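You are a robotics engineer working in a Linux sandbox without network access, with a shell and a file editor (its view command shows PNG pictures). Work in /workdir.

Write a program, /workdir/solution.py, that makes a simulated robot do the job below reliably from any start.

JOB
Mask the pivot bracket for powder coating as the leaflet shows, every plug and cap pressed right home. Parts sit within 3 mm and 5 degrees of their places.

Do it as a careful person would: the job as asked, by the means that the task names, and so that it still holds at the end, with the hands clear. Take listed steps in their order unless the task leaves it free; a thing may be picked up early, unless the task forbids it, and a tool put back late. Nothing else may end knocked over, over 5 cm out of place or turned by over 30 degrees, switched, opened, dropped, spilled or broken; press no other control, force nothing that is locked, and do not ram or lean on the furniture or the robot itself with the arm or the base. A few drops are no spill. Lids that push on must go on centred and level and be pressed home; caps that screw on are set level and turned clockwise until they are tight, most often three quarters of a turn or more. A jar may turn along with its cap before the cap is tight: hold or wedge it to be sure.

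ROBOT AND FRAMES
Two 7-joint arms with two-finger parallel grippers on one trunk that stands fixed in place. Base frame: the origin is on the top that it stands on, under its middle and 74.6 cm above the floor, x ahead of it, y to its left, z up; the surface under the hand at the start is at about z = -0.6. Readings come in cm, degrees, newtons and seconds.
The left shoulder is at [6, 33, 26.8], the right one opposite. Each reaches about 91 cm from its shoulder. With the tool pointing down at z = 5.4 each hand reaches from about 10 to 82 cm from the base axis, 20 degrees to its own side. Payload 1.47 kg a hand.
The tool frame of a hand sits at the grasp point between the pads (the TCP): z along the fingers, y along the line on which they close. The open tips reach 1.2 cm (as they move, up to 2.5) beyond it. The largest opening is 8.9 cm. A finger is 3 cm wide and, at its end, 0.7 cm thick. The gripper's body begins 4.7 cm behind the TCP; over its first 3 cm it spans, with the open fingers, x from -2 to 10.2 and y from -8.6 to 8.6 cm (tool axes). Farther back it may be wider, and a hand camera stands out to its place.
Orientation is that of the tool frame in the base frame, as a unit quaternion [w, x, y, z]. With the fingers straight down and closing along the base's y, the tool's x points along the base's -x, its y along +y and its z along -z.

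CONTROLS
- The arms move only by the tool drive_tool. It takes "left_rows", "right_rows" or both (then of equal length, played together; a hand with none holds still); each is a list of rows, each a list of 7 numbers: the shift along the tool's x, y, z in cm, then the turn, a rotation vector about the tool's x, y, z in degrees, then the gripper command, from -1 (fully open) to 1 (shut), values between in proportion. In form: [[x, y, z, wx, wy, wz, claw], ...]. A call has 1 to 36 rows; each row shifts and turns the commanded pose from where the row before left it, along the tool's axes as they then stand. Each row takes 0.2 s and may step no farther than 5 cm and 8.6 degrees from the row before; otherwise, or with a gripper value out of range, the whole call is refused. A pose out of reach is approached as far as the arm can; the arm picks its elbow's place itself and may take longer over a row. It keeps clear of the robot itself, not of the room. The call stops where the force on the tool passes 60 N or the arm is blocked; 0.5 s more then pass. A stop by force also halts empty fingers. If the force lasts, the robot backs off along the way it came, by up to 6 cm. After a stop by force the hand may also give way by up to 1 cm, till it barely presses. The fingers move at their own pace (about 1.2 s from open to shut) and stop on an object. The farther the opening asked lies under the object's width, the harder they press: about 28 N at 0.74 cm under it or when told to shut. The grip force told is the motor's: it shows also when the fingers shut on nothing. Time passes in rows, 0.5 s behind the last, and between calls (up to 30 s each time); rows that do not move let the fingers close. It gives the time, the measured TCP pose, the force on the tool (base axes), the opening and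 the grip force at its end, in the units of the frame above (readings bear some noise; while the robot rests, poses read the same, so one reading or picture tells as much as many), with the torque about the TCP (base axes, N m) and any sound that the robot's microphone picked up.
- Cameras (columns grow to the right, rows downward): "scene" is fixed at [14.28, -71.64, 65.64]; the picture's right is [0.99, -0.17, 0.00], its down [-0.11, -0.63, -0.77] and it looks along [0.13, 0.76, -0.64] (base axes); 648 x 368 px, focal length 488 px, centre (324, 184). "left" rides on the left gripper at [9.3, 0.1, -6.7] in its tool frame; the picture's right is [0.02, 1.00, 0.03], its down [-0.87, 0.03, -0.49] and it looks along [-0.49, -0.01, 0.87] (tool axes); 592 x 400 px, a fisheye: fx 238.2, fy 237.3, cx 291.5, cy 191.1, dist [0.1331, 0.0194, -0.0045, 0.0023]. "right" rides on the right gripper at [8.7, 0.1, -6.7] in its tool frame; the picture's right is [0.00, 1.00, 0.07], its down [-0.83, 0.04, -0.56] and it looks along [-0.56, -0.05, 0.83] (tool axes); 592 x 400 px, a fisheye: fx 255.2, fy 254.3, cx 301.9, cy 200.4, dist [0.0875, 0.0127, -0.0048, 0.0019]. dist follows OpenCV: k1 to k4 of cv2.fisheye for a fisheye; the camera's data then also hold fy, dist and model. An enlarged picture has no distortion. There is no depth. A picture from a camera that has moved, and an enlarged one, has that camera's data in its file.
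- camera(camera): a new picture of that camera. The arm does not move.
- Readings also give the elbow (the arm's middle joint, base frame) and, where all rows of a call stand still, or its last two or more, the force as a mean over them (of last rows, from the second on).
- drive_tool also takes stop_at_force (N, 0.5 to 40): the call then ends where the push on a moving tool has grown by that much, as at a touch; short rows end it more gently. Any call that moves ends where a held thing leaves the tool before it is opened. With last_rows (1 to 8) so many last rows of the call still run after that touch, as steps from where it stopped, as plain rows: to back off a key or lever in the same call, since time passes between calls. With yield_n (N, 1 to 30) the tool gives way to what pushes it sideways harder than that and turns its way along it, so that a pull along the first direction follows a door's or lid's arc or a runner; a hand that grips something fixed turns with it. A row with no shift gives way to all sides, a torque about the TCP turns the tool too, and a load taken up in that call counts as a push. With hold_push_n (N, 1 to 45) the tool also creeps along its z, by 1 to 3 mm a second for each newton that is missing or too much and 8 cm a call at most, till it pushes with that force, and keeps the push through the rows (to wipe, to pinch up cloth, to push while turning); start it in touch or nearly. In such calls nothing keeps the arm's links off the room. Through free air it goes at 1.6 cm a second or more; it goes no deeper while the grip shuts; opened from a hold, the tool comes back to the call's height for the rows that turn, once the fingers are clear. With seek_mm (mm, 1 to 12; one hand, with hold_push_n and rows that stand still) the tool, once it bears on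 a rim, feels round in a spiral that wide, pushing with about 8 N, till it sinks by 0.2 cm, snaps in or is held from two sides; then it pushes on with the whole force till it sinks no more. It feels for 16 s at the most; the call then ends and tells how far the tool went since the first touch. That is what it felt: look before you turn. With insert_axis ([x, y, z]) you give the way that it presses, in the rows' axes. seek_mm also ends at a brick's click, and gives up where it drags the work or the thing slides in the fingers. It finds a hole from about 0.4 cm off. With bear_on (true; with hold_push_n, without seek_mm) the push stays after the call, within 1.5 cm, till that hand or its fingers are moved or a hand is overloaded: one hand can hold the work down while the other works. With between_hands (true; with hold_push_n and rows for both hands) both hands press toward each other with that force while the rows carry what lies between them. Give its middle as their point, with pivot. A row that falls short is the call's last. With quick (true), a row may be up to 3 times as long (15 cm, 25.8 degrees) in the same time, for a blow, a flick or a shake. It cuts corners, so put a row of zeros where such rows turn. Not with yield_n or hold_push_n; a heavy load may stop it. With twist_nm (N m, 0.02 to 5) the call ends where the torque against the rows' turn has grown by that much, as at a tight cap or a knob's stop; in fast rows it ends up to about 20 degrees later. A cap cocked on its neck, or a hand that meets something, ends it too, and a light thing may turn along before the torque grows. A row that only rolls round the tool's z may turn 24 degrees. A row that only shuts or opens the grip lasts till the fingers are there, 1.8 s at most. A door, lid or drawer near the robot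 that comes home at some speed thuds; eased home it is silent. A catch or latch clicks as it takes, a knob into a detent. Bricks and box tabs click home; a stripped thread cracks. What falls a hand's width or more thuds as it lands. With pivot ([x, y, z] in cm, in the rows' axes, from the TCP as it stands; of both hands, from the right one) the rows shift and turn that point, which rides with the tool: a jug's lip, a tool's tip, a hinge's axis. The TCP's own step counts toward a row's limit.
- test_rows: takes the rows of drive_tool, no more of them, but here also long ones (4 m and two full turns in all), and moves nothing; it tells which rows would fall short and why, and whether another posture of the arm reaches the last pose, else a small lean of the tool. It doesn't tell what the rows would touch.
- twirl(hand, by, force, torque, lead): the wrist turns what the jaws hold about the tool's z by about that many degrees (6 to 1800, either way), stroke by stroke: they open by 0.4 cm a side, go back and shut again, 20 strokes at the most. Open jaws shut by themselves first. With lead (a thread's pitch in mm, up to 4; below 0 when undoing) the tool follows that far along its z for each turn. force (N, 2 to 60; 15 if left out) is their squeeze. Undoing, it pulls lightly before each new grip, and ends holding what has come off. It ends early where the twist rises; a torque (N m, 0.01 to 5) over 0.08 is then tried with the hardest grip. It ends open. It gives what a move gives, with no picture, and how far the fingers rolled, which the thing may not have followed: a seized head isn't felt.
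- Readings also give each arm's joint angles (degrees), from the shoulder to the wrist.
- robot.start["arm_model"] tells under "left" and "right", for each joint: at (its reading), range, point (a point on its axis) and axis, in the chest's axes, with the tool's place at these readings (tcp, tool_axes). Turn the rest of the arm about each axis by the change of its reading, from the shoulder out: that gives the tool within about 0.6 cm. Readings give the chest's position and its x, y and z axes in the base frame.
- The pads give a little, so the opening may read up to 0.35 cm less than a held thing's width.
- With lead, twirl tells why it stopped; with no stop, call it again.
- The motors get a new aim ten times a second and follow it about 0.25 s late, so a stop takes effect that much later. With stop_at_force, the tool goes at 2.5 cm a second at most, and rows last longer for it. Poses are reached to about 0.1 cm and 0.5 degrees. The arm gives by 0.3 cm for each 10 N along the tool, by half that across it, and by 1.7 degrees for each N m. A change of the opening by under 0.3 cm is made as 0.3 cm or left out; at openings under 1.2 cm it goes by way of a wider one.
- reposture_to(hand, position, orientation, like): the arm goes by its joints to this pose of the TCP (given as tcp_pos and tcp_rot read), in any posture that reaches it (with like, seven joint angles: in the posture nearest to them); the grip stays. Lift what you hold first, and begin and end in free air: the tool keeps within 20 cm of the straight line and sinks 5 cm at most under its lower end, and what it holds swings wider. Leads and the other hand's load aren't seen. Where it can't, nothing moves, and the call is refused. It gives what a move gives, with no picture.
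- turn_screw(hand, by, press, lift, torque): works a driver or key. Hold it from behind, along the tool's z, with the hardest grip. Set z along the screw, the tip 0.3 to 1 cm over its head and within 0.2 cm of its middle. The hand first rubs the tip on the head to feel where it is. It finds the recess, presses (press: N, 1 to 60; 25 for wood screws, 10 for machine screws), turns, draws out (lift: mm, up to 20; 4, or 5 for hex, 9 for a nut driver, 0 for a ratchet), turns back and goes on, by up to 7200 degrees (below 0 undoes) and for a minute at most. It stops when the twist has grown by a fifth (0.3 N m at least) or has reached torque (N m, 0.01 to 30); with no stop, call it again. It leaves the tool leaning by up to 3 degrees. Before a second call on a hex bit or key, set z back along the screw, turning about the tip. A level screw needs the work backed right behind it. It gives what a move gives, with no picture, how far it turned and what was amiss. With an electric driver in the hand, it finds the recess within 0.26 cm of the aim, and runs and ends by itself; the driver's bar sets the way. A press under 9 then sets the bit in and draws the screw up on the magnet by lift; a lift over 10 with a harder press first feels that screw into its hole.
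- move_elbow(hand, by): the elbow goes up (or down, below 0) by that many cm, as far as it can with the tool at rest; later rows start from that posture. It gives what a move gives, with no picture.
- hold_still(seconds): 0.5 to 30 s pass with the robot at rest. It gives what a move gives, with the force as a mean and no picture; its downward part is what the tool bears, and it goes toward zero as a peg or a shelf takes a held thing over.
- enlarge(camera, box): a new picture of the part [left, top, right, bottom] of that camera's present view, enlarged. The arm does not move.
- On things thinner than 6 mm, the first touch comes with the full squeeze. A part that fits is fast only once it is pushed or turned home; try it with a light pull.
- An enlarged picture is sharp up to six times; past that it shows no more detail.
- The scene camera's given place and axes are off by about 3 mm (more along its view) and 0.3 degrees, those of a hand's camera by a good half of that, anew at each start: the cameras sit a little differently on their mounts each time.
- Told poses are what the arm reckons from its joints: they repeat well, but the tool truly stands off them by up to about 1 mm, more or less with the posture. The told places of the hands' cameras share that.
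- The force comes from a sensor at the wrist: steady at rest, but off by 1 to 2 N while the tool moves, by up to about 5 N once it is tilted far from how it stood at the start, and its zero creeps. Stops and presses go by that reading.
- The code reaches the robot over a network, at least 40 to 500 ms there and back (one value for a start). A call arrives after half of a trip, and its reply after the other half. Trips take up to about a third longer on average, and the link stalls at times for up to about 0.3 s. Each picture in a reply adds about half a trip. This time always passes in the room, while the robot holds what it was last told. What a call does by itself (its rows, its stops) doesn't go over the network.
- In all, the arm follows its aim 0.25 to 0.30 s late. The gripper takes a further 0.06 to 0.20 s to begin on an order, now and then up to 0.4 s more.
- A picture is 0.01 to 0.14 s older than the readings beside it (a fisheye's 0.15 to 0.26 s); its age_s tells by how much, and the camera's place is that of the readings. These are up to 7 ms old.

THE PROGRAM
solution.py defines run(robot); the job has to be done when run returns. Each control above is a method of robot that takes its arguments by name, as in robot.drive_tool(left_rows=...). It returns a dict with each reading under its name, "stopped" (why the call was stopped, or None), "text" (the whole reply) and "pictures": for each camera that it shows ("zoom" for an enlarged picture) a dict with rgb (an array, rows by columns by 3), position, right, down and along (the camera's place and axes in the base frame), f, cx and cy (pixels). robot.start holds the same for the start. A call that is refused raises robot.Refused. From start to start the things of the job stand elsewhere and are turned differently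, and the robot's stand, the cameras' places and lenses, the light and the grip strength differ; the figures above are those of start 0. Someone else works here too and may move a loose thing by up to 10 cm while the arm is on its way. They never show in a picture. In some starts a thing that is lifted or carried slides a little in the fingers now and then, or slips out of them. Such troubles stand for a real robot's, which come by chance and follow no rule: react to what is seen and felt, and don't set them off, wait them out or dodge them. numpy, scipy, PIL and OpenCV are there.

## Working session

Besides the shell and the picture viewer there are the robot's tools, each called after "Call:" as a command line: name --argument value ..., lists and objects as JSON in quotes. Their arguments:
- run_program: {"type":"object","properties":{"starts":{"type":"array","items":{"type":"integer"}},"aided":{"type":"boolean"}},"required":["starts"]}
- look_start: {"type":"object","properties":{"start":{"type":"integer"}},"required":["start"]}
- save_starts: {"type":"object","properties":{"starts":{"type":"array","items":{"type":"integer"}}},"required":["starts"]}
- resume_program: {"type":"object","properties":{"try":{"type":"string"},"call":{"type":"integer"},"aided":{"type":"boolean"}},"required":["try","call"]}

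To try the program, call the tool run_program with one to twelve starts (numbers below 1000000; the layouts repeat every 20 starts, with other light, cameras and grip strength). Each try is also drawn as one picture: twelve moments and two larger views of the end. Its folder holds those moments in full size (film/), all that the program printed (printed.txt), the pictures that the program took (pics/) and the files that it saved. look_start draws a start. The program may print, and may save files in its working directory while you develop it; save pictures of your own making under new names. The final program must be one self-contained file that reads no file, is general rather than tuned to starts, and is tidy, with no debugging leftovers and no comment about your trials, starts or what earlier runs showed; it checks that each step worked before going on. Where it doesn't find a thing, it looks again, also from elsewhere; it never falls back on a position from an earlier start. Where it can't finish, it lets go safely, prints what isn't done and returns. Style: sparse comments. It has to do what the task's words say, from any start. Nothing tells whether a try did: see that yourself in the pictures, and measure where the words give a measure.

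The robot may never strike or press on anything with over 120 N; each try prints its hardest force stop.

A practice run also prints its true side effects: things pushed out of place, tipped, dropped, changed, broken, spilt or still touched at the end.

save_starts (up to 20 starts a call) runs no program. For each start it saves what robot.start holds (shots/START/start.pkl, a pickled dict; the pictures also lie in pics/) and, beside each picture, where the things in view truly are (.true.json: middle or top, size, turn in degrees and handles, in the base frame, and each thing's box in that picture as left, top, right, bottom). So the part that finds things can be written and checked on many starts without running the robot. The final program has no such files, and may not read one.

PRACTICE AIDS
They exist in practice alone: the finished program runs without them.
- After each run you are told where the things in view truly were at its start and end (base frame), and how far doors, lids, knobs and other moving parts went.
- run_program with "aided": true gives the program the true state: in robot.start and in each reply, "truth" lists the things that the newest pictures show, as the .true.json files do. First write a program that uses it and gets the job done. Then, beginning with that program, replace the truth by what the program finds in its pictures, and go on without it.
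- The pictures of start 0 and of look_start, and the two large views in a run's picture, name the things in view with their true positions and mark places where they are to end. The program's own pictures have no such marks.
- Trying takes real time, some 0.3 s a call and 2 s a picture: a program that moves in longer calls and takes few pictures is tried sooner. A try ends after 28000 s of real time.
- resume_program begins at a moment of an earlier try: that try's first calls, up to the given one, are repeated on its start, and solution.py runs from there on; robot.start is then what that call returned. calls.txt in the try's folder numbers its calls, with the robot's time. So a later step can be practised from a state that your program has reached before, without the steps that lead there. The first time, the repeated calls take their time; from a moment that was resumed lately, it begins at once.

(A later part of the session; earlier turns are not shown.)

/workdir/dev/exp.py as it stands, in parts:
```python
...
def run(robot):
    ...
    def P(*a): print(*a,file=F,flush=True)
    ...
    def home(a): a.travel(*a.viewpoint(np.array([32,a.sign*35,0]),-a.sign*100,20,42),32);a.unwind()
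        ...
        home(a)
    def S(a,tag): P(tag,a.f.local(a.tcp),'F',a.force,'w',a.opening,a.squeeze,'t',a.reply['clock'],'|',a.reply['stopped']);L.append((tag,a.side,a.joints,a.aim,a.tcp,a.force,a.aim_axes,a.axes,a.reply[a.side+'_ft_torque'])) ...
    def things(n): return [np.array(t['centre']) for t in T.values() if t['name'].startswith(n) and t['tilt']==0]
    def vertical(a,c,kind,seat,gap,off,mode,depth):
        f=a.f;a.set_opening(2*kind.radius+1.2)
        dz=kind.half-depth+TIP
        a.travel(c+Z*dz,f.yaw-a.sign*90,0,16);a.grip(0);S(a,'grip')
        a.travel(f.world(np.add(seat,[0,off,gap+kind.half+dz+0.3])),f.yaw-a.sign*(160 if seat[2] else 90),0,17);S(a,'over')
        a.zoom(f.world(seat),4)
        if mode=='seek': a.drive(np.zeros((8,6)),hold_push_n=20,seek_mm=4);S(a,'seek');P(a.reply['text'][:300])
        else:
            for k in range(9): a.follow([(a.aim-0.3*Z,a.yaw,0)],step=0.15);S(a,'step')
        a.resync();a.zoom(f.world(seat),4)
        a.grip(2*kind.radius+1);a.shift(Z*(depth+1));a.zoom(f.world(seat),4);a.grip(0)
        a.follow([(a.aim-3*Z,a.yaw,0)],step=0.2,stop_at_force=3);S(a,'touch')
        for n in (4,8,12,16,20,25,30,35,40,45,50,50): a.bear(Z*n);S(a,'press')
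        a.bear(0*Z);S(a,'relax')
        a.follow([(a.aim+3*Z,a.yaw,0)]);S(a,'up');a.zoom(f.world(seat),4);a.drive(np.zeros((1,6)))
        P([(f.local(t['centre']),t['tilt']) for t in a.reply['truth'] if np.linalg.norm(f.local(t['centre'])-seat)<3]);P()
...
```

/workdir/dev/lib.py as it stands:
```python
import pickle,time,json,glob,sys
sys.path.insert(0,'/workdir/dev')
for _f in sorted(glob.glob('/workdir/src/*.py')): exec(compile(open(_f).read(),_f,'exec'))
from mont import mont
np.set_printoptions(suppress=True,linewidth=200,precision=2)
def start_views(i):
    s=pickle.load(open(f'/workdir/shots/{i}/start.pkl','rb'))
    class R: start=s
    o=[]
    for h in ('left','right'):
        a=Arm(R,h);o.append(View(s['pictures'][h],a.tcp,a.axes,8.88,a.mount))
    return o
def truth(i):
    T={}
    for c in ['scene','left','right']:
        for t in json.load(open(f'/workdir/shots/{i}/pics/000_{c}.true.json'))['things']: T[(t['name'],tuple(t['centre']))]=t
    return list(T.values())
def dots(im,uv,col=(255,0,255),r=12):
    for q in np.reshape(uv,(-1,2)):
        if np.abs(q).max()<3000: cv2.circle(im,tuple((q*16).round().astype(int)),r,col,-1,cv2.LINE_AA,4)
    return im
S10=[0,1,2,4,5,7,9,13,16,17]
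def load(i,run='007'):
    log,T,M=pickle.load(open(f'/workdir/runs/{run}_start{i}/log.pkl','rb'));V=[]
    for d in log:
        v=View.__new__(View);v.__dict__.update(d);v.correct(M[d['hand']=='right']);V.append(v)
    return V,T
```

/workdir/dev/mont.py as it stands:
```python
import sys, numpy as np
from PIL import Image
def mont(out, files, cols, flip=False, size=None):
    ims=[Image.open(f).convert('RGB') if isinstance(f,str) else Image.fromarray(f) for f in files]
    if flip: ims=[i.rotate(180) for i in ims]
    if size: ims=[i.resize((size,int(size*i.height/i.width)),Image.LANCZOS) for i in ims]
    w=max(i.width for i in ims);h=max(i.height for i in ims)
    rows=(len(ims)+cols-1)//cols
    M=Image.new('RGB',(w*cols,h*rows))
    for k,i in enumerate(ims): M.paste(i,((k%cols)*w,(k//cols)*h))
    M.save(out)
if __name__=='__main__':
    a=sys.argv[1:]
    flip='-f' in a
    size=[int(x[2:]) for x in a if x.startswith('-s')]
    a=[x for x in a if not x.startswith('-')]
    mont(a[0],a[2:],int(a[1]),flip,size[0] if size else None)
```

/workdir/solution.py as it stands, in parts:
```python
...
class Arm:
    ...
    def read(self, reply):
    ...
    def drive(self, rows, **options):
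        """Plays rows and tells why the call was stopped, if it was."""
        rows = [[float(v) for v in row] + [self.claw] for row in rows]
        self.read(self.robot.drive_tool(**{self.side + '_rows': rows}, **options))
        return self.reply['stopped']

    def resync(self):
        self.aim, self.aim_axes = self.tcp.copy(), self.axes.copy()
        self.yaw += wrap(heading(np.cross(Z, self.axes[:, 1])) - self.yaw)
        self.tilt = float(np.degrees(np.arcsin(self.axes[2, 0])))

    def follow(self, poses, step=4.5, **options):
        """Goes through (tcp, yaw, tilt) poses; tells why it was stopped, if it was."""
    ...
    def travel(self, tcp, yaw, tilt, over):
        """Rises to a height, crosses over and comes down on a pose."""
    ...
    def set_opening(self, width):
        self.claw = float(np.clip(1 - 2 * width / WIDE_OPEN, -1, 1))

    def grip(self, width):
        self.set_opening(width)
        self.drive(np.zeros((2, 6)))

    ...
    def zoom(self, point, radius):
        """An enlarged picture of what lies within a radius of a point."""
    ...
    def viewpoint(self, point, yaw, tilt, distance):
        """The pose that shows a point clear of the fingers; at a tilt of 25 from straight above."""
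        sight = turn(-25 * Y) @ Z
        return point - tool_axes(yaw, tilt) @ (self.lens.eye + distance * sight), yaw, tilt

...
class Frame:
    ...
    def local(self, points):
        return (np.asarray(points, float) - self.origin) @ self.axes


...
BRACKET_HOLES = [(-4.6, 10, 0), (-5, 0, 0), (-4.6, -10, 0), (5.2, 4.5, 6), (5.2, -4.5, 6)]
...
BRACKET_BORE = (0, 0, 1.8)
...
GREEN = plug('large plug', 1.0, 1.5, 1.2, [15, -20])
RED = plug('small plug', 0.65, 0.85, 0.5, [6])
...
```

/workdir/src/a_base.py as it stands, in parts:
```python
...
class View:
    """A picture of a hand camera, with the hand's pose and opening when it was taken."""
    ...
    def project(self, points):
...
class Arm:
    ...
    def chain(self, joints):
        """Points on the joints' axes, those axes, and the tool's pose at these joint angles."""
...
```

```bash
cd /workdir && tail -n +8 runs/010_start4/out.txt | cut -c1-330
```

```text
grip [-13.69  17.94   2.3 ] F [ 0.32 -0.2  -0.03] w 1.24 28.1 t 65.7 | None
over [ 5.32  4.67 10.5 ] F [-0.2  0.2 -0.3] w 1.24 28.2 t 69.1 | None
seek [5.17 4.64 9.47] F [ 0.56 -0.16  7.9 ] w 1.29 28.0 t 86.8 | None
clock: 86.8
left_tcp_pos: [41.24, -6.22, 11.77]
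left_tcp_rot: [0.005, -0.207, 0.978, -0.007]
left_ft_force: [8.7, 0.3, 2.9]
left_mean force: [0.56, -0.16, 7.9]
left_ft_torque: [0.1, -0.34, 0.01]
left_gripper_width: 1.29
left_grasp_force: 28.0
left_joint angles: [-5.2, 31.9, 59.9, 112.0, -34.2, 54.8,
touch [ 5.2   4.58 11.16] F [0.  0.  0.6] w 0.0 23.3 t 94.1 | stopped in row 7 (left hand): the force on the tool changed by as much as was asked; the commanded pose now lies on the row's line, as far along as the tool got
press [ 5.26  4.64 11.18] F [ 0.8 -0.9  2.2] w 0.0 22.8 t 94.9 | None
press [ 5.22  4.67 11.18] F [ 1.1 -1.2  3.7] w 0.0 23.0 t 95.7 | None
press [ 5.2   4.71 11.18] F [ 1.  -1.6  6.7] w 0.0 23.0 t 96.7 | None
press [ 5.17  4.73 11.18] F [ 1.3 -0.9 10.4] w 0.0 23.2 t 97.7 | None
press [ 5.16  4.78 11.16] F [ 1.1 -1.4 13.4] w 0.0 23.3 t 98.7 | None
press [ 5.14  4.84 11.18] F [ 1.2 -3.6 15.2] w 0.0 22.3 t 99.7 | None
press [ 5.09  4.87 11.16] F [ 2.5 -2.9 20.4] w 0.0 22.7 t 100.7 | None
press [ 5.05  4.94 11.12] F [ 2.4 -5.1 23.2] w 0.0 23.2 t 101.7 | None
press [ 5.    4.99 11.09] F [ 3.3 -3.7 28.1] w 0.0 23.1 t 102.7 | None
press [ 5.    5.04 11.08] F [ 2.5 -3.9 32.8] w 0.0 22.6 t 103.7 | None
press [ 4.94  5.13 11.05] F [ 4.3 -4.5 37.2] w 0.0 22.2 t 104.7 | None
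press [ 4.93  5.17 11.03] F [ 2.3 -4.8 41.1] w 0.0 23.1 t 105.7 | None
relax [ 5.03  4.98 11.01] F [ 0.4  0.5 24.1] w 0.0 22.8 t 108.0 | None
up [ 4.74  5.51 12.55] F [-0.3 -0.2 -0.1] w 0.0 22.3 t 108.9 | None
[(array([5.03, 4.76, 7.  ]), 6)]

grip [-13.95  23.34   2.42] F [ 0.55 -0.1  -0.18] w 1.24 28.5 t 115.1 | None
over [ 5.34 -4.17 10.53] F [ 0.4  0.2 -0.2] w 1.29 27.8 t 118.7 | None
seek [ 5.11 -4.47  9.57] F [-0.21  1.37  7.77] w 1.29 27.6 t 128.4 | stopped in row 8 (left hand): it sank and bears again, or is held from two sides; the commanded pose is now the measured one
clock: 128.4
left_tcp_pos: [41.54, -15.32, 11.87]
left_tcp_rot: [0.004, -0.196, 0.981, 0.0]
left_ft_force: [0.3, -0.1, 0.2]
left_mean force: [-0.21, 1.37, 7.77]
left_ft_torque: [0.01, 0.05, 0.02]
left_gripper_width: 1.29
left_grasp_force: 27.6
left_joint angles: [14.2, 43.7, 52.6, 91.0, -37.9, 64.4,
touch [ 5.13 -4.48 11.2 ] F [0.1 0.4 0.7] w 0.0 23.0 t 134.1 | stopped in row 8 (left hand): the force on the tool changed by as much as was asked; the commanded pose now lies on the row's line, as far along as the tool got
press [ 5.14 -4.44 11.2 ] F [ 0.1 -1.   1.6] w 0.0 22.2 t 134.9 | None
press [ 5.11 -4.39 11.17] F [ 0.6 -0.8  5. ] w 0.0 23.7 t 135.9 | None
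press [ 5.1  -4.38 11.17] F [ 0.6 -1.6  7.4] w 0.0 22.9 t 136.9 | None
press [ 5.07 -4.38 11.16] F [ 1.2 -0.2 11.9] w 0.0 21.9 t 137.9 | None
press [ 5.04 -4.33 11.19] F [ 0.9 -1.8 14.3] w 0.0 23.2 t 138.8 | None
press [ 5.02 -4.29 11.17] F [ 1.3 -1.4 19.9] w 0.0 21.8 t 139.8 | None
press [ 5.06 -4.27 11.13] F [ 1.2 -2.2 22.4] w 0.0 22.7 t 140.8 | None
press [ 5.05 -4.22 11.1 ] F [ 1.8 -3.5 26.7] w 0.0 21.9 t 142.0 | None
press [ 5.01 -4.17 11.07] F [ 2.2 -4.2 30.2] w 0.0 22.8 t 143.2 | None
press [ 4.97 -4.15 11.03] F [ 2.4 -3.4 36. ] w 0.0 22.0 t 144.4 | None
press [ 4.98 -4.06 11.  ] F [ 1.7 -4.6 40. ] w 0.0 21.9 t 145.6 | None
press [ 4.97 -4.06 10.98] F [ 2.6 -6.6 42. ] w 0.0 22.2 t 146.6 | None
relax [ 5.04 -4.3  10.74] F [ 2.3 -2.6 20.5] w 0.0 22.4 t 149.2 | None
up [ 4.79 -3.72 12.24] F [-0.1 -0.2 -0.1] w 0.0 22.6 t 150.1 | None
[(array([ 5.07, -4.35,  6.6 ]), 3)]

grip [ 1.19 41.56  1.67] F [ 0.31 -0.16  0.09] w 1.89 28.0 t 156.3 | None
over [0.09 0.07 6.34] F [ 0.2 -0.1 -0.3] w 1.96 27.8 t 161.0 | None
seek [-0.13  0.01  5.24] F [-0.29  1.31  7.57] w 1.96 27.2 t 167.8 | stopped in row 8 (left hand): it sank and bears again, or is held from two sides; the commanded pose is now the measured one
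clock: 167.8
left_tcp_pos: [36.13, -11.05, 7.54]
left_tcp_rot: [0.002, -0.197, 0.98, 0.0]
left_ft_force: [0.7, 0.7, 0.5]
left_mean force: [-0.29, 1.31, 7.57]
left_ft_torque: [-0.04, -0.01, 0.02]
left_gripper_width: 1.96
left_grasp_force: 27.2
left_joint angles: [7.6, 37.0, 54.1, 110.7, -38.3, 52.2, 
touch [-0.1   0.02  6.98] F [0.1 0.  0.5] w 0.0 22.7 t 173.5 | stopped in row 6 (left hand): the force on the tool changed by as much as was asked; the commanded pose now lies on the row's line, as far along as the tool got
press [-0.1   0.03  6.98] F [-0.1 -1.4  2.1] w 0.0 22.0 t 174.3 | None
press [-0.11  0.07  6.98] F [ 1.1 -1.9  3.8] w 0.0 22.0 t 175.1 | None
press [-0.16  0.09  6.97] F [ 1.7 -2.7  6.7] w 0.0 22.6 t 176.0 | None
press [-0.17  0.1   6.97] F [ 1.9 -2.6  8.5] w 0.0 22.6 t 177.0 | None
press [-0.17  0.17  6.96] F [ 1.1 -2.9 11.7] w 0.0 22.2 t 178.0 | None
press [-0.18  0.19  6.95] F [ 0.9 -3.8 15.8] w 0.0 22.6 t 179.0 | None
press [-0.22  0.23  6.94] F [ 2.4 -4.4 20.3] w 0.0 22.6 t 179.9 | None
press [-0.25  0.3   6.9 ] F [ 1.9 -4.8 23.2] w 0.0 22.4 t 180.9 | None
press [-0.28  0.33  6.88] F [ 3.4 -5.1 27.5] w 0.0 22.6 t 181.9 | None
press [-0.28  0.36  6.87] F [ 2.1 -5.6 32. ] w 0.0 22.7 t 182.9 | None
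press [-0.31  0.41  6.83] F [ 2.8 -7.6 36. ] w 0.0 22.7 t 183.9 | None
press [-0.33  0.43  6.79] F [ 4.  -7.1 37.9] w 0.0 22.7 t 184.9 | None
relax [-0.31  0.38  6.8 ] F [ 0.7  1.3 24.9] w 0.0 22.3 t 187.1 | None
up [-0.57  0.96  8.22] F [ 0.   0.6 -0.3] w 0.0 22.2 t 187.9 | None
[(array([-0.15,  0.26,  2.6 ]), 7)]

grip [ -8.76 -30.52   3.12] F [0.12 0.27 0.43] w 0.99 27.8 t 197.0 | None
over [-4.92 -5.01  6.33] F [0.  0.2 0.2] w 1.24 28.8 t 199.9 | None
seek [-4.85 -5.1   3.71] F [-0.98 -0.9   6.65] w 1.31 27.3 t 205.5 | stopped in row 8 (right hand): it sank and bears again, or is held from two sides; the commanded pose is now the measured one
clock: 205.5
left_tcp_pos: [32.6, 37.58, 32.39]
left_tcp_rot: [-0.136, -0.633, 0.754, -0.11]
left_ft_force: [0.0, 0.2, 0.1]
left_mean force: [-0.08, 0.15, 0.2]
left_ft_torque: [-0.01, -0.01, 0.0]
left_gripper_width: 0.0
left_grasp_force: 22.4
left_joint angles: [-35.9, -33.1, 8.1, 130.5, 19.6, 95.6,
touch [-4.89 -5.08  5.23] F [-0.1  0.3  1. ] w 0.0 22.5 t 211.2 | stopped in row 7 (right hand): the force on the tool changed by as much as was asked; the commanded pose now lies on the row's line, as far along as the tool got
press [-4.89 -5.08  5.23] F [-0.2  0.2  0.8] w 0.0 23.4 t 212.0 | None
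press [-4.94 -5.11  5.23] F [1.2 1.4 2.6] w 0.0 22.6 t 212.8 | None
press [-4.99 -5.16  5.21] F [1.7 2.  4.1] w 0.0 22.6 t 213.6 | None
press [-5.   -5.16  5.21] F [2.4 2.2 6. ] w 0.0 21.9 t 214.3 | None
press [-5.02 -5.15  5.21] F [4.9 2.6 8.4] w 0.0 21.8 t 215.3 | None
press [-5.03 -5.15  5.21] F [ 5.9  0.9 10.9] w 0.0 22.0 t 216.1 | None
press [-5.08 -5.16  5.21] F [ 6.7  4.  11.6] w 0.0 22.0 t 217.1 | None
press [-5.17 -5.24  5.2 ] F [ 6.6  3.5 16.7] w 0.0 22.0 t 218.2 | None
press [-5.19 -5.24  5.2 ] F [10.   3.6 17. ] w 0.0 22.0 t 219.2 | None
press [-5.21 -5.25  5.2 ] F [10.4  5.4 20.9] w 0.0 21.8 t 220.1 | None
press [-5.25 -5.27  5.21] F [12.6  4.9 24.3] w 0.0 22.5 t 221.1 | None
press [-5.26 -5.28  5.2 ] F [14.2  5.8 25.1] w 0.0 22.3 t 221.9 | None
relax [-5.13 -5.21  5.2 ] F [ 3.8  1.3 18.4] w 0.0 21.6 t 223.7 | None
up [-5.82 -5.55  7.29] F [-0.1  0.2  0.3] w 0.0 22.9 t 224.5 | None
[(array([-4.9 , -5.01,  1.36]), 1)]

grip [ -9.38 -26.33   3.26] F [-0.05  0.19  0.59] w 1.2 28.5 t 229.7 | None
over [  5.24 -10.18  12.95] F [-0.3 -0.2  0.2] w 1.61 29.1 t 233.1 | None
seek [  5.23 -10.59   9.88] F [-0.81 -0.31  8.25] w 1.91 27.9 t 240.4 | stopped in row 8 (right hand): it sank and bears again, or is held from two sides; the commanded pose is now the measured one
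clock: 240.4
left_tcp_pos: [32.6, 37.58, 32.39]
left_tcp_rot: [-0.136, -0.633, 0.754, -0.11]
left_ft_force: [-0.1, 0.2, 0.0]
left_mean force: [-0.07, 0.17, 0.1]
left_ft_torque: [0.0, -0.02, 0.0]
left_gripper_width: 0.0
left_grasp_force: 23.2
left_joint angles: [-35.9, -33.1, 8.0, 130.5, 19.6, 95.5, 
touch [  5.19 -10.58  11.82] F [-0.3  0.2  0.8] w 0.0 22.3 t 246.2 | stopped in row 7 (right hand): the force on the tool changed by as much as was asked; the commanded pose now lies on the row's line, as far along as the tool got
press [  5.16 -10.58  11.82] F [ 1.3 -0.2  2.2] w 0.0 20.4 t 247.0 | None
press [  5.14 -10.57  11.82] F [1.5 1.3 4. ] w 0.0 22.1 t 247.8 | None
press [  5.15 -10.59  11.82] F [2.8 0.7 5.1] w 0.0 22.4 t 248.6 | None
press [  5.14 -10.59  11.82] F [ 2.8 -0.1  8.6] w 0.0 21.4 t 249.6 | None
press [  5.11 -10.6   11.83] F [ 5.8  0.9 10.6] w 0.0 22.1 t 250.6 | None
press [  5.1  -10.6   11.83] F [ 6.6  2.1 13.6] w 0.0 21.6 t 251.5 | None
press [  5.06 -10.59  11.83] F [ 7.   1.3 17. ] w 0.0 22.1 t 252.6 | None
press [  5.05 -10.6   11.83] F [ 8.7  1.6 21.1] w 0.0 21.4 t 253.6 | None
press [  5.03 -10.6   11.83] F [ 9.9  2.1 24.9] w 0.0 22.1 t 254.5 | None
press [  5.02 -10.6   11.83] F [10.2  1.  28.1] w 0.0 22.2 t 255.5 | None
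press [  5.01 -10.61  11.83] F [12.5  3.9 31.5] w 0.0 22.0 t 256.5 | None
press [  5.01 -10.61  11.83] F [10.4  3.4 35.9] w 0.0 22.1 t 257.3 | None
relax [  5.1  -10.59  11.82] F [ 0.3  1.2 23.3] w 0.0 22.1 t 259.5 | None
up [  4.54 -10.74  13.54] F [0.2 0.2 0.1] w 0.0 21.0 t 260.4 | None
[(array([  5.18, -10.53,   7.76]), 1)]
```

```bash
cd /workdir/dev && cat > t11.py <<'E'
from lib import *
from scipy.optimize import least_squares
L,M=pickle.load(open('/workdir/runs/010_start4/log.pkl','rb'))
class R: start=pickle.load(open('/workdir/shots/4/start.pkl','rb'))
A={h:Arm(R,h) for h in ('left','right')}
D=[]
for tag,side,q,aim,tcp,F,aa,ax,tq in L:
    if tag!='press': continue
    pts,axes,at,_=A[side].chain(q);J=np.c_[np.cross(axes,at-pts),axes]
    tau=J@np.r_[F,np.array(tq)*100]/100
    d=np.r_[tcp-aim,Rotation.from_matrix(ax@aa.T).as_rotvec()]
    D.append((J,tau,d,F,q))
W=np.array([1,1,1,25,25,25])
def res(p): return np.concatenate([(J.T@(np.sign(t)*np.maximum(np.abs(t)-p[7:],0)*p[:7]/1000)-d)*W for J,t,d,F,q in D]+[0.02*(p[:7]-1),0.01*p[7:]])
r=least_squares(res,np.r_[np.ones(7),np.ones(7)*.3],bounds=(0,20));print(r.x,np.std(r.fun))
for k in range(11,len(D),12):
  for j in (k-6,k):
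    J,t,d,F,q=D[j];print(F,d[:3],np.degrees(d[3:]),r.fun[6*j:6*j+6],t,q.round())
E
python3 t11.py
```

```text
[1.   1.52 2.21 1.99 1.   2.51 1.   1.11 0.   0.09 0.72 0.88 5.89 0.16] 0.11420087592020234
[ 1.2 -3.6 15.2] [ 0.26 -0.41  1.04] [-1.08 -0.41 -0.12] [-0.03 -0.13 -0.22  0.17 -0.17 -0.02] [ 0.78 -4.65  4.21 -6.59  0.05 -2.23  0.02] [ -7.  30.  62. 112. -32.  56. -86.]
[ 2.3 -4.8 41.1] [ 0.63 -1.07  2.58] [-2.26 -1.48 -0.01] [ 0.12 -0.28 -0.46  0.24 -0.3  -0.12] [  0.69 -11.94   9.58 -16.94  -0.09  -5.15   0.1 ] [ -9.  28.  63. 115. -32.  53. -86.]
[ 1.3 -1.4 19.9] [ 0.13 -0.51  1.33] [-1.1  -0.68 -0.12] [ 0.12 -0.15  0.08 -0.03 -0.16  0.02] [-0.14 -9.23  5.22 -7.75 -0.18 -2.15  0.01] [ 13.  41.  54.  92. -37.  64. -82.]
[ 2.6 -6.6 42. ] [ 0.46 -1.24  3.21] [-2.74 -1.82 -0.23] [ 0.07 -0.35 -0.05  0.04 -0.21  0.01] [  1.11 -19.08  12.44 -17.26  -0.37  -5.75  -0.01] [ 11.  40.  54.  96. -37.  60. -81.]
[ 0.9 -3.8 15.8] [ 0.21 -0.51  1.01] [-0.99 -0.56 -0.  ] [ 0.01 -0.14 -0.08  0.05 -0.1  -0.07] [ 0.74 -5.71  4.67 -6.68 -0.11 -2.37  0.01] [  6.  34.  56. 112. -37.  52. -77.]
[ 4.  -7.1 37.9] [ 0.61 -1.26  2.51] [-2.29 -1.64 -0.12] [ 0.14 -0.28 -0.29  0.09 -0.17 -0.04] [  0.41 -13.62   9.7  -16.47  -0.69  -5.52  -0.03] [  4.  33.  56. 114. -37.  49. -76.]
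[ 5.9  0.9 10.9] [0.55 0.25 0.56] [ 0.18 -0.73 -0.  ] [-0.08  0.04 -0.13  0.06  0.   -0.01] [-0.75 -3.25 -2.1  -5.63 -0.03 -2.55 -0.01] [-19. -26.  59. 160.  36.  39. -86.]
[14.2  5.8 25.1] [1.29 0.7  1.49] [ 1.03 -2.16  0.08] [-0.05  0.2  -0.32 -0.04  0.12  0.02] [ -0.9   -7.47  -4.46 -14.62   0.47  -6.14  -0.  ] [-17. -27.  57. 162.  38.  38. -87.]
[ 6.6  2.1 13.6] [0.64 0.17 0.94] [ 0.29 -1.05  0.11] [ 0.06  0.02 -0.08 -0.04 -0.1  -0.04] [-0.03 -5.49 -0.6  -8.19  0.08 -2.87  0.01] [  -8.  -12.   26.  145.    8.   46. -150.]
[10.4  3.4 35.9] [1.48 0.42 2.38] [ 0.66 -2.38  0.11] [ 0.2   0.03 -0.31 -0.07 -0.31 -0.04] [ -0.02 -13.47  -1.52 -18.5    0.17  -5.78   0.01] [  -7.  -14.   25.  146.    8.   44. -151.]
```

```bash
cd /workdir && python3 - <<'E'
p='dev/exp.py';s=open(p).read()
s=s[:s.index("        if mode=='seek'")]+'''        a.drive(np.zeros((8,6)),hold_push_n=45 if mode=='a' else 12,seek_mm=4);S(a,'seek');a.resync()
        if mode=='b':
            try: a.drive(np.zeros((15,6)),hold_push_n=45,yield_n=2);S(a,'yield');a.resync()
            except robot.Refused as e: P(e)
        if mode=='c': press(a,-Z)
        a.grip(2*kind.radius+1);S(a,'open');a.follow([(a.aim+(depth+1.5)*Z,a.yaw,0)]);S(a,'up');a.grip(0)
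        P([(f.local(t['centre']),t['tilt']) for t in robot.camera(camera=a.side)['truth'] if np.linalg.norm(f.local(t['centre'])-seat)<3])
        a.follow([(a.aim-3*Z,a.yaw,0)],step=0.2,stop_at_force=3);S(a,'touch')
        press(a,-Z)
        a.follow([(a.aim+3*Z,a.yaw,0)])
        P([(f.local(t['centre']),t['tilt']) for t in robot.camera(camera=a.side)['truth'] if np.linalg.norm(f.local(t['centre'])-seat)<3]);P()
    def press(a,way):
        start=a.tcp.copy();flat=np.eye(3)-np.outer(way,way)
        for k in range(20):
            push=-a.force@way
            if push>49: break
            bend=flat@(a.tcp-a.aim-0.035*a.force)
            depth=(a.aim-a.tcp)@way
            st=0.35 if push<42 else 0.2
            goal=start+way*((a.aim-start)@way+st)-bend*(1+st/max(depth,0.8))
            a.follow([(goal,a.yaw,a.tilt)],step=0.25);S(a,'p')
        a.follow([(a.tcp,a.yaw,a.tilt)],step=0.5);S(a,'rel')
    a=A[0];R=sorted(things('small'),key=lambda c:-c[0])
    vertical(a,R[0],RED,BRACKET_HOLES[3],0,0.1,'a',1.65)
    vertical(a,R[1],RED,BRACKET_HOLES[4],0,0,'c',1.65)
    vertical(a,R[3],RED,BRACKET_HOLES[0],0,0,'d',1.65)
    vertical(a,things('large')[0],GREEN,BRACKET_BORE,0,0,'b',1.65)
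    home(a)
'''
s=s.replace("'|',a.reply['stopped'])","'|',(a.reply['stopped'] or '')[28:70],[l for l in a.reply['text'].split('\\n') if not l.startswith(('left','right','chest','clock','stopped'))])")
open(p,'w').write(s)
E
cat src/*.py dev/exp.py > solution.py
```

```text
(no output)
```

Call:
run_program --starts '[4]' --aided true

```text
start 4: the program ran to its end; ended at 255 s after 150 calls; force stops 1, the hardest at 60 N; side effects: pm green0 is still touched; picture: runs/011_start4/film.png
truly, at the start (base frame, cm): medium masking plug middle [26.9, 12.2, 2.1], turned 5.0 degrees; medium masking plug middle [27.3, 6.7, 2.1], turned 157.0 degrees; large masking plug middle [35.9, 30.5, 1.5], turned -144.0 degrees; small masking plug middle [21.0, 17.2, 2.1], turned -145.0 degrees; small masking plug middle [21.4, 11.8, 2.1], turned 66.0 degrees; small masking plug middle [21.8, 6.3, 2.1], turned 80.0 degrees; small masking plug middle [15.5, 16.8, 2.1], turned -60.0 degrees; small masking plug middle [15.9, 11.4, 2.1], turned -175.0 degrees; thin masking cap middle [28.6, -41.7, 3.0], turned -31.0 degrees; thin masking cap middle [42.6, -42.6, 0.5], turned -147.0 degrees; thin masking cap middle [24.8, -41.2, 3.0], turned -176.0 degrees; thin masking cap middle [20.7, -48.2, 3.0], turned -46.0 degrees; wide masking cap middle [27.9, -37.5, 3.3], turned -39.0 degrees; wide masking cap middle [22.6, -37.4, 3.3], turned 9.0 degrees; leaflet middle [60.9, -21.6, 13.1], turned -94.0 degrees; plug board middle [21.4, 11.8, 0.8], turned -86.0 degrees
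truly, at the end (base frame, cm): medium masking plug middle [26.8, 12.2, 2.1], turned 5.0 degrees; medium masking plug middle [27.2, 6.7, 2.1], turned 157.0 degrees; large masking plug middle [32.3, 36.7, 29.9], turned -159.0 degrees; small masking plug middle [21.0, 17.3, 2.1], turned -145.0 degrees; small masking plug middle [41.5, -15.2, 8.7], turned -5.0 degrees; small masking plug middle [41.2, -6.3, 8.7], turned 9.0 degrees; small masking plug middle [15.5, 16.9, 2.1], turned -60.0 degrees; small masking plug middle [31.2, -1.1, 2.7], turned -175.0 degrees; thin masking cap middle [28.6, -41.7, 3.0], turned -31.0 degrees; thin masking cap middle [42.6, -42.6, 0.5], turned -147.0 degrees; thin masking cap middle [24.8, -41.2, 3.0], turned -176.0 degrees; thin masking cap middle [20.7, -48.2, 3.0], turned -46.0 degrees; wide masking cap middle [27.9, -37.5, 3.3], turned -39.0 degrees; wide masking cap middle [22.6, -37.4, 3.3], turned 9.0 degrees; peg board middle [25.9, -42.5, 1.3], turned -101.0 degrees; leaflet middle [60.9, -21.6, 13.1], turned -94.0 degrees
```

```bash
cd /workdir && tail -n +8 runs/011_start4/out.txt | cut -c1-230 | sed 's/ w .* t / t /'
```

```text
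grip [-13.69  17.96   2.34] F [ 0.16  0.24 -0.29] t 63.1 |  []
over [ 5.23  4.59 10.52] F [ 0.1 -0.5 -0.2] t 66.5 |  []
seek [5.44 4.41 9.51] F [0.17 0.91 9.42] t 76.2 | : it sank and bears again, or is held from ['the left tool went since the first touch: [0.18, -0.12, -0.38]']
open [5.44 4.41 9.51] F [ 0.41 -0.22 -0.03] t 78.0 |  []
up [ 5.45  4.43 12.53] F [ 0.2  0.2 -0.2] t 79.2 |  []
[(array([5.19, 4.52, 7.02]), 3)]
touch [ 5.44  4.45 11.2 ] F [ 0.  -0.3  1.1] t 83.1 | : the force on the tool changed by as much []
p [ 5.45  4.37 11.22] F [-1.7  2.2  8.5] t 84.1 |  []
p [ 5.44  4.37 11.21] F [-1.1  0.9 12.7] t 85.1 |  []
p [ 5.36  4.51 11.17] F [-0.2  0.6 15.9] t 86.1 |  []
p [ 5.43  4.48 11.15] F [-1.2  1.3 21.3] t 87.1 |  []
p [ 5.42  4.53 11.09] F [-2.   1.2 28.1] t 88.1 |  []
p [ 5.38  4.57 11.02] F [-1.7  0.7 33.1] t 89.1 |  []
p [ 5.3   4.66 10.62] F [0.6 0.1 0.8] t 90.3 | : the force on the tool passed its limit a ['heard: snap', 'stops so far: 1, the hardest at 60 N']
p [ 5.35  4.48 10.65] F [-3.1  4.6  9.6] t 91.7 |  ['stops so far: 1, the hardest at 60 N']
p [ 5.35  4.48 10.65] F [-4.7  4.2 14.3] t 92.7 |  ['stops so far: 1, the hardest at 60 N']
p [ 5.34  4.5  10.65] F [-3.2  1.9 19.6] t 93.7 |  ['stops so far: 1, the hardest at 60 N']
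p [ 5.33  4.51 10.65] F [-3.9  0.5 24.3] t 94.6 |  ['stops so far: 1, the hardest at 60 N']
p [ 5.32  4.52 10.65] F [-4.1  1.  31.2] t 95.6 |  ['stops so far: 1, the hardest at 60 N']
p [ 5.32  4.52 10.64] F [-3.9  1.3 36. ] t 96.6 |  ['stops so far: 1, the hardest at 60 N']
p [ 5.31  4.53 10.64] F [-3.9  1.8 40.9] t 97.6 |  ['stops so far: 1, the hardest at 60 N']
p [ 5.3   4.55 10.63] F [-5.6  1.8 47.8] t 98.6 |  ['stops so far: 1, the hardest at 60 N']
p [ 5.29  4.55 10.63] F [-5.2  2.8 51.4] t 99.4 |  ['stops so far: 1, the hardest at 60 N']
rel [ 5.22  4.52 10.63] F [-0.1  0.   0.1] t 101.4 |  ['stops so far: 1, the hardest at 60 N']
[(array([5.19, 4.52, 6.42]), 0)]

grip [-13.89  23.43   2.36] F [ 0.31 -0.18 -0.11] t 108.2 |  ['stops so far: 1, the hardest at 60 N']
over [ 5.16 -4.52 10.48] F [ 0.3  0.2 -0.3] t 111.8 |  ['stops so far: 1, the hardest at 60 N']
seek [ 5.14 -4.47  9.84] F [-0.06  0.72  7.62] t 129.3 |  ['the left tool went since the first touch: [-0.06, 0.08, -0.13]', 'stops so far: 1, the hardest at 60 N']
p [ 5.13 -4.48  9.84] F [1.8 0.6 8.7] t 130.3 |  ['stops so far: 1, the hardest at 60 N']
p [ 5.15 -4.51  9.8 ] F [-0.5  1.6 13.2] t 131.3 |  ['stops so far: 1, the hardest at 60 N']
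p [ 5.2  -4.44  9.57] F [ 0.7 -0.8 13.1] t 132.2 |  ['stops so far: 1, the hardest at 60 N']
p [ 5.2  -4.45  9.54] F [-0.8  1.8 19.5] t 133.2 |  ['stops so far: 1, the hardest at 60 N']
p [ 5.2  -4.45  9.49] F [-0.2  1.2 23.7] t 134.2 |  ['stops so far: 1, the hardest at 60 N']
p [ 5.17 -4.42  9.45] F [ 2.   0.  27.3] t 135.2 |  ['stops so far: 1, the hardest at 60 N']
p [ 5.19 -4.41  9.4 ] F [ 0.9  0.8 31.8] t 136.2 |  ['stops so far: 1, the hardest at 60 N']
p [ 5.19 -4.4   8.97] F [ 2.5 -2.5 28.4] t 137.2 |  ['heard: snap', 'stops so far: 1, the hardest at 60 N']
p [ 5.2  -4.41  8.96] F [ 1.2  0.5 34.3] t 138.2 |  ['stops so far: 1, the hardest at 60 N']
p [ 5.2  -4.42  8.96] F [ 1.2  2.2 39.1] t 139.2 |  ['stops so far: 1, the hardest at 60 N']
p [ 5.2  -4.42  8.95] F [ 1.2  2.6 44.9] t 140.2 |  ['stops so far: 1, the hardest at 60 N']
p [ 5.2  -4.41  8.95] F [ 0.8  0.5 46.7] t 141.0 |  ['stops so far: 1, the hardest at 60 N']
p [ 5.2  -4.41  8.94] F [ 1.4  1.4 49.6] t 141.8 |  ['stops so far: 1, the hardest at 60 N']
rel [ 5.23 -4.45  8.93] F [ 3.4 -4.9  0.2] t 144.0 |  ['stops so far: 1, the hardest at 60 N']
open [ 5.23 -4.44  8.93] F [ 0.48  0.03 -0.34] t 145.6 |  ['stops so far: 1, the hardest at 60 N']
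up [ 5.03 -4.29 11.82] F [ 0.3  0.  -0.3] t 146.4 |  ['stops so far: 1, the hardest at 60 N']
[(array([ 5.12, -4.38,  6.42]), 0)]
touch [ 5.   -4.3  10.65] F [ 0.  -0.2  0.5] t 150.1 | : the force on the tool changed by as much ['stops so far: 1, the hardest at 60 N']
p [ 5.   -4.3  10.65] F [-1.3  2.4  5.3] t 151.0 |  ['stops so far: 1, the hardest at 60 N']
p [ 4.99 -4.28 10.64] F [-1.1  3.1 11.1] t 152.0 |  ['stops so far: 1, the hardest at 60 N']
p [ 4.98 -4.27 10.64] F [ 0.2  0.2 13.5] t 153.0 |  ['stops so far: 1, the hardest at 60 N']
p [ 4.97 -4.27 10.63] F [-1.5  3.7 20.2] t 154.0 |  ['stops so far: 1, the hardest at 60 N']
p [ 4.96 -4.24 10.63] F [-0.3 -1.2 22.8] t 155.0 |  ['stops so far: 1, the hardest at 60 N']
p [ 4.96 -4.24 10.63] F [-1.8  1.5 28. ] t 156.0 |  ['stops so far: 1, the hardest at 60 N']
p [ 4.97 -4.22 10.62] F [-1.5  2.  33.6] t 157.0 |  ['stops so far: 1, the hardest at 60 N']
p [ 4.97 -4.22 10.62] F [-3.2  3.8 40. ] t 158.1 |  ['stops so far: 1, the hardest at 60 N']
p [ 4.96 -4.2  10.62] F [-1.3  2.9 43.5] t 159.1 |  ['stops so far: 1, the hardest at 60 N']
p [ 4.96 -4.2  10.62] F [-1.8  2.6 46.2] t 159.9 |  ['stops so far: 1, the hardest at 60 N']
p [ 4.95 -4.19 10.61] F [-2.2  2.2 49. ] t 160.7 |  ['stops so far: 1, the hardest at 60 N']
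p [ 4.95 -4.19 10.61] F [-1.3  2.9 51.8] t 161.5 |  ['stops so far: 1, the hardest at 60 N']
rel [ 4.99 -4.2  10.65] F [-0.8  0.1  2.5] t 163.7 |  ['stops so far: 1, the hardest at 60 N']
[(array([ 5.12, -4.38,  6.42]), 0)]

grip [-19.33  23.17   2.34] F [-0.01 -0.15 -0.26] t 170.8 |  ['stops so far: 1, the hardest at 60 N']
over [-4.6   9.84  4.57] F [ 0.  -0.1 -0.1] t 173.6 |  ['stops so far: 1, the hardest at 60 N']
seek [-4.41  9.93  3.95] F [-1.19  2.19  7.64] t 181.4 | : it sank and bears again, or is held from ['the left tool went since the first touch: [0.16, 0.02, -0.01]', 'stops so far: 1, the hardest at 60 N']
open [-4.44  9.91  3.84] F [0.03 0.36 0.39] t 182.6 |  ['stops so far: 1, the hardest at 60 N']
up [-4.5  10.    6.96] F [ 0.2  0.  -0.1] t 183.4 |  ['stops so far: 1, the hardest at 60 N']
[(array([-4.49, 10.04,  1.52]), 2)]
touch [-4.47  9.92  5.69] F [-0.4  0.1  0.9] t 187.2 | : the force on the tool changed by as much ['stops so far: 1, the hardest at 60 N']
p [-4.46  9.86  5.61] F [-0.9  0.7  5.8] t 188.2 |  ['stops so far: 1, the hardest at 60 N']
p [-4.44  9.89  5.53] F [-1.1  0.8 11. ] t 189.2 |  ['stops so far: 1, the hardest at 60 N']
p [-4.54 10.04  5.19] F [-1.4  1.  11.6] t 190.2 |  ['stops so far: 1, the hardest at 60 N']
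p [-4.53  9.99  5.18] F [-1.4  2.4 18.8] t 191.2 |  ['stops so far: 1, the hardest at 60 N']
p [-4.54 10.    5.14] F [-1.2  1.5 23.9] t 192.2 |  ['stops so far: 1, the hardest at 60 N']
p [-4.55  9.98  5.1 ] F [-2.   3.1 30.7] t 193.2 |  ['stops so far: 1, the hardest at 60 N']
p [-4.53  9.99  5.01] F [-2.6  2.9 36.1] t 194.2 |  ['stops so far: 1, the hardest at 60 N']
p [-4.61 10.1   4.61] F [-1.2 -0.5 31.8] t 195.1 |  ['heard: snap', 'stops so far: 1, the hardest at 60 N']
p [-4.62 10.1   4.6 ] F [-3.2  2.9 41.7] t 196.1 |  ['stops so far: 1, the hardest at 60 N']
p [-4.61 10.08  4.59] F [-4.3  6.8 51.6] t 197.2 |  ['stops so far: 1, the hardest at 60 N']
rel [-4.58 10.17  4.63] F [ 0.1 -0.1  0.8] t 199.0 |  ['stops so far: 1, the hardest at 60 N']
[(array([-4.58, 10.14,  0.42]), 0)]

grip [ 1.45 41.58  1.84] F [-0.13  0.84  0.08] t 204.9 |  ['stops so far: 1, the hardest at 60 N']
over [0.06 0.12 6.36] F [ 0.2  0.2 -0.5] t 209.3 |  ['stops so far: 1, the hardest at 60 N']
seek [-0.14  0.    5.74] F [-0.69  0.41  7.54] t 226.8 |  ['the left tool went since the first touch: [-0.22, -0.03, -0.05]', 'stops so far: 1, the hardest at 60 N']
yield [0.08 0.05 4.76] F [-0.03  4.3  37.68] t 230.3 |  ['heard: snap', 'stops so far: 1, the hardest at 60 N']
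open [0.08 0.07 4.39] F [ 2.59 -1.56 38.51] t 232.5 |  ['stops so far: 1, the hardest at 60 N']
up [-0.13  0.48  4.83] F [ 1.6 -2.7 -0.8] t 233.9 | : the held thing left the tool; the comman ['stops so far: 1, the hardest at 60 N']
[(array([-0.1 ,  0.14,  2.32]), 3)]
touch [0.02 0.07 4.83] F [ 0.2 -0.5  0.1] t 236.9 | : the force on the tool changed by as much ['stops so far: 1, the hardest at 60 N']
p [0.03 0.08 4.83] F [-1.7  2.7  6.2] t 237.9 |  ['stops so far: 1, the hardest at 60 N']
p [0.02 0.09 4.83] F [-2.6  4.2 12.8] t 238.9 |  ['stops so far: 1, the hardest at 60 N']
p [0.01 0.1  4.82] F [-0.6  3.2 16.3] t 239.9 |  ['stops so far: 1, the hardest at 60 N']
p [0.   0.1  4.81] F [-0.8  2.3 21.7] t 240.9 |  ['stops so far: 1, the hardest at 60 N']
p [0.   0.11 4.79] F [-0.9  0.8 25.1] t 241.9 |  ['stops so far: 1, the hardest at 60 N']
p [-0.02  0.12  4.79] F [ 0.5  0.7 30.6] t 242.9 |  ['stops so far: 1, the hardest at 60 N']
p [-0.01  0.12  4.76] F [-0.6 -0.6 34.8] t 243.9 |  ['stops so far: 1, the hardest at 60 N']
p [0.   0.1  4.74] F [-0.7  1.5 40.5] t 244.9 |  ['stops so far: 1, the hardest at 60 N']
p [0.02 0.1  4.72] F [-1.1  1.  46.6] t 245.9 |  ['stops so far: 1, the hardest at 60 N']
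p [0.02 0.09 4.71] F [-0.7  1.9 49.8] t 246.7 |  ['stops so far: 1, the hardest at 60 N']
rel [0.06 0.05 4.7 ] F [ 1.6 -1.9  1. ] t 248.9 |  ['stops so far: 1, the hardest at 60 N']
[]
```

```bash
cd /workdir && cp dev/exp.py dev/exp_press.py && cat > dev/exp.py <<'E'
import pickle
def run(robot):
    l,r=[Arm(robot,h) for h in ('left','right')];V=[]
    r.set_opening(2);r.travel([36,-14,16],0,0,30)
    l.travel(*l.viewpoint(r.tcp+[3,0,8],-90,100,30),35)
    V.append((l.zoom(r.tcp+[3,0,8],15).__dict__,r.tcp,r.axes))
    r.travel([36,-14,16],90,0,16)
    V.append((l.zoom(r.tcp+[0,0,8],15).__dict__,r.tcp,r.axes))
    l.travel(*l.viewpoint(np.array([15,8,0]),-60,10,30),35)
    V.append((l.zoom(np.array([5,0,3]),14).__dict__,r.tcp,r.axes))
    print(robot.test_rows(left_rows=[[0,0,50,0,0,0,0]]))
    pickle.dump(V,open('log.pkl','wb'))
E
cat src/*.py dev/exp.py > solution.py
```

```text
(no output)
```

Call:
run_program --starts '[4]' --aided true

```text
start 4: the program ran to its end; ended at 19 s after 8 calls; force stops 0; side effects: none; picture: runs/012_start4/film.png
truly, at the start (base frame, cm): medium masking plug middle [26.9, 12.2, 2.1], turned 5.0 degrees; medium masking plug middle [27.3, 6.7, 2.1], turned 157.0 degrees; large masking plug middle [35.9, 30.5, 1.5], turned -144.0 degrees; small masking plug middle [21.0, 17.2, 2.1], turned -145.0 degrees; small masking plug middle [21.4, 11.8, 2.1], turned 66.0 degrees; small masking plug middle [21.8, 6.3, 2.1], turned 80.0 degrees; small masking plug middle [15.5, 16.8, 2.1], turned -60.0 degrees; small masking plug middle [15.9, 11.4, 2.1], turned -175.0 degrees; thin masking cap middle [28.6, -41.7, 3.0], turned -31.0 degrees; thin masking cap middle [42.6, -42.6, 0.5], turned -147.0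 degrees; thin masking cap middle [24.8, -41.2, 3.0], turned -176.0 degrees; thin masking cap middle [20.7, -48.2, 3.0], turned -46.0 degrees; wide masking cap middle [27.9, -37.5, 3.3], turned -39.0 degrees; wide masking cap middle [22.6, -37.4, 3.3], turned 9.0 degrees; leaflet middle [60.9, -21.6, 13.1], turned -94.0 degrees; plug board middle [21.4, 11.8, 0.8], turned -86.0 degrees
truly, at the end (base frame, cm): medium masking plug middle [26.9, 12.2, 2.1], turned 5.0 degrees; medium masking plug middle [27.3, 6.7, 2.1], turned 157.0 degrees; large masking plug middle [35.9, 30.5, 1.5], turned -144.0 degrees; small masking plug middle [21.0, 17.2, 2.1], turned -145.0 degrees; small masking plug middle [21.4, 11.8, 2.1], turned 66.0 degrees; small masking plug middle [21.8, 6.3, 2.1], turned 80.0 degrees; small masking plug middle [15.5, 16.8, 2.1], turned -60.0 degrees; small masking plug middle [15.9, 11.4, 2.1], turned -175.0 degrees; thin masking cap middle [28.6, -41.7, 3.0], turned -31.0 degrees; thin masking cap middle [42.6, -42.6, 0.5], turned -147.0 degrees; thin masking cap middle [24.8, -41.2, 3.0], turned -176.0 degrees; thin masking cap middle [20.7, -48.2, 3.0], turned -46.0 degrees; wide masking cap middle [27.9, -37.5, 3.3], turned -39.0 degrees; wide masking cap middle [22.6, -37.4, 3.3], turned 9.0 degrees; plug board middle [21.4, 11.8, 0.8], turned -86.0 degrees; leaflet middle [60.9, -21.6, 13.1], turned -94.0 degrees
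{'stopped': None, 'text': 'every row is in reach', 'every row is in reach': '', 'truth': [{'name': 'medium masking plug', 'centre': [26.9, 12.2, 2.1], 'size': [2.3, 2.3, 3.4], 'yaw': 5.0, 'tilt': 0, 'foot_top_z': [0.5, 3.8]}, {'name': 'medium masking plug', 'centre': [27.3, 6.7, 2.1], 'size': [2.3, 2.3, 3.4], 'yaw': 157.0, 'tilt': 0, 'foot_top_z': [0.5, 3.8]}, {'name': 'large masking plug', 'centre': [35.9, 30.5, 1.5], 'size': [3.0, 3.0, 3.4], 'yaw': -144.0, 'tilt': 0, 'foot_top_z': [-0.1, 3.2]}, {'name': 'small masking plug', 'centre': [21.0, 17.2, 2.1], 'size': [1.7, 1.7, 3.4], 'yaw': -145.0, 'tilt': 0, 'foot_top_z': [0.5, 3.8]}, {'name': 'small masking plug', 'centre': [21.4, 11.8, 2.1], 'size': [1.7, 1.7, 3.4], 'yaw': 66.0, 'tilt': 0, 'foot_top_z': [0.5, 3.8]}, {'name': 'small masking plug', 'centre': [21.8, 6.3, 2.1], 'size': [1.7, 1.7, 3.4], 'yaw': 80.0, 'tilt': 0, 'foot_top_z': [0.5, 3.8]}, {'name': 'small masking plug', 'centre': [15.5, 16.8, 2.1], 'size': [1.7, 1.7, 3.4], 'yaw': -60.0, 'tilt': 0, 'foot_top_z': [0.5, 3.8]}, {'name': 'small masking plug', 'centre': [15.9, 11.4, 2.1], 'size': [1.7, 1.7, 3.4], 'yaw': -175.0, 'tilt': 0, 'foot_top_z': [0.5, 3.8]}, {'name': 'thin masking cap', 'centre': [28.6, -41.7, 3.0], 'size': [1.3, 1.3, 2.8], 'yaw': -31.0, 'tilt': 0, 'foot_top_z': [1.7, 4.4]}, {'name': 'thin masking cap', 'centre': [42.6, -42.6, 0.5], 'size': [1.3, 1.3, 2.8], 'yaw': -147.0, 'tilt': 90, 'foot_top_z': [-0.1, 1.2]}, {'name': 'thin masking cap', 'centre': [24.8, -41.2, 3.0], 'size': [1.3, 1.3, 2.8], 'yaw': -176.0, 'tilt': 0, 'foot_top_z': [1.7, 4.4]}, {'name': 'thin masking cap', 'centre': [20.7, -48.2, 3.0], 'size': [1.3, 1.3, 2.8], 'yaw': -46.0, 'tilt': 0, 'foot_top_z': [1.7, 4.4]}, {'name': 'wide masking cap', 'centre': [27.9, -37.5, 3.3], 'size':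 [1.9, 1.9, 3.4], 'yaw': -39.0, 'tilt': 0, 'foot_top_z': [1.7, 5.0]}, {'name': 'wide masking cap', 'centre': [22.6, -37.4, 3.3], 'size': [1.9, 1.9, 3.4], 'yaw': 9.0, 'tilt': 0, 'foot_top_z': [1.7, 5.0]}, {'name': 'plug board', 'centre': [21.4, 11.8, 0.8], 'size': [16.4, 16.4, 1.8], 'yaw': -86.0, 'tilt': 0, 'foot_top_z': [-0.1, 1.7]}, {'name': 'leaflet', 'centre': [60.9, -21.6, 13.1], 'size': [42.0, 19.3, 26.5], 'yaw': -94.0, 'tilt': 0, 'foot_top_z': [-0.1, 26.4]}], 'pictures': {}}
```

```bash
cd /workdir/dev && cat > t12.py <<'E'
from lib import *
ims=[]
for k,(d,tcp,ax) in enumerate(pickle.load(open('/workdir/runs/012_start4/log.pkl','rb'))):
    v=View.__new__(View);v.__dict__.update(d);im=np.clip(255*(v.rgb/255)**0.6,0,255).astype(np.uint8)
    for a in range(-14,15,2):
        for z in range(-24,5,2):
            p=tcp+ax@([a,0,z] if k==0 else [0,a,z]) if k<2 else np.array([a+6,z+10,-0.1])
            dots(im,v.project(p),(255,0,0) if (a==0 or z==0 if k<2 else a==-6 or z==-10) else (0,255,255),24)
    ims.append(im)
mont('a.png',ims,3)
E
python3 t12.py
```

```text
(no output)
```

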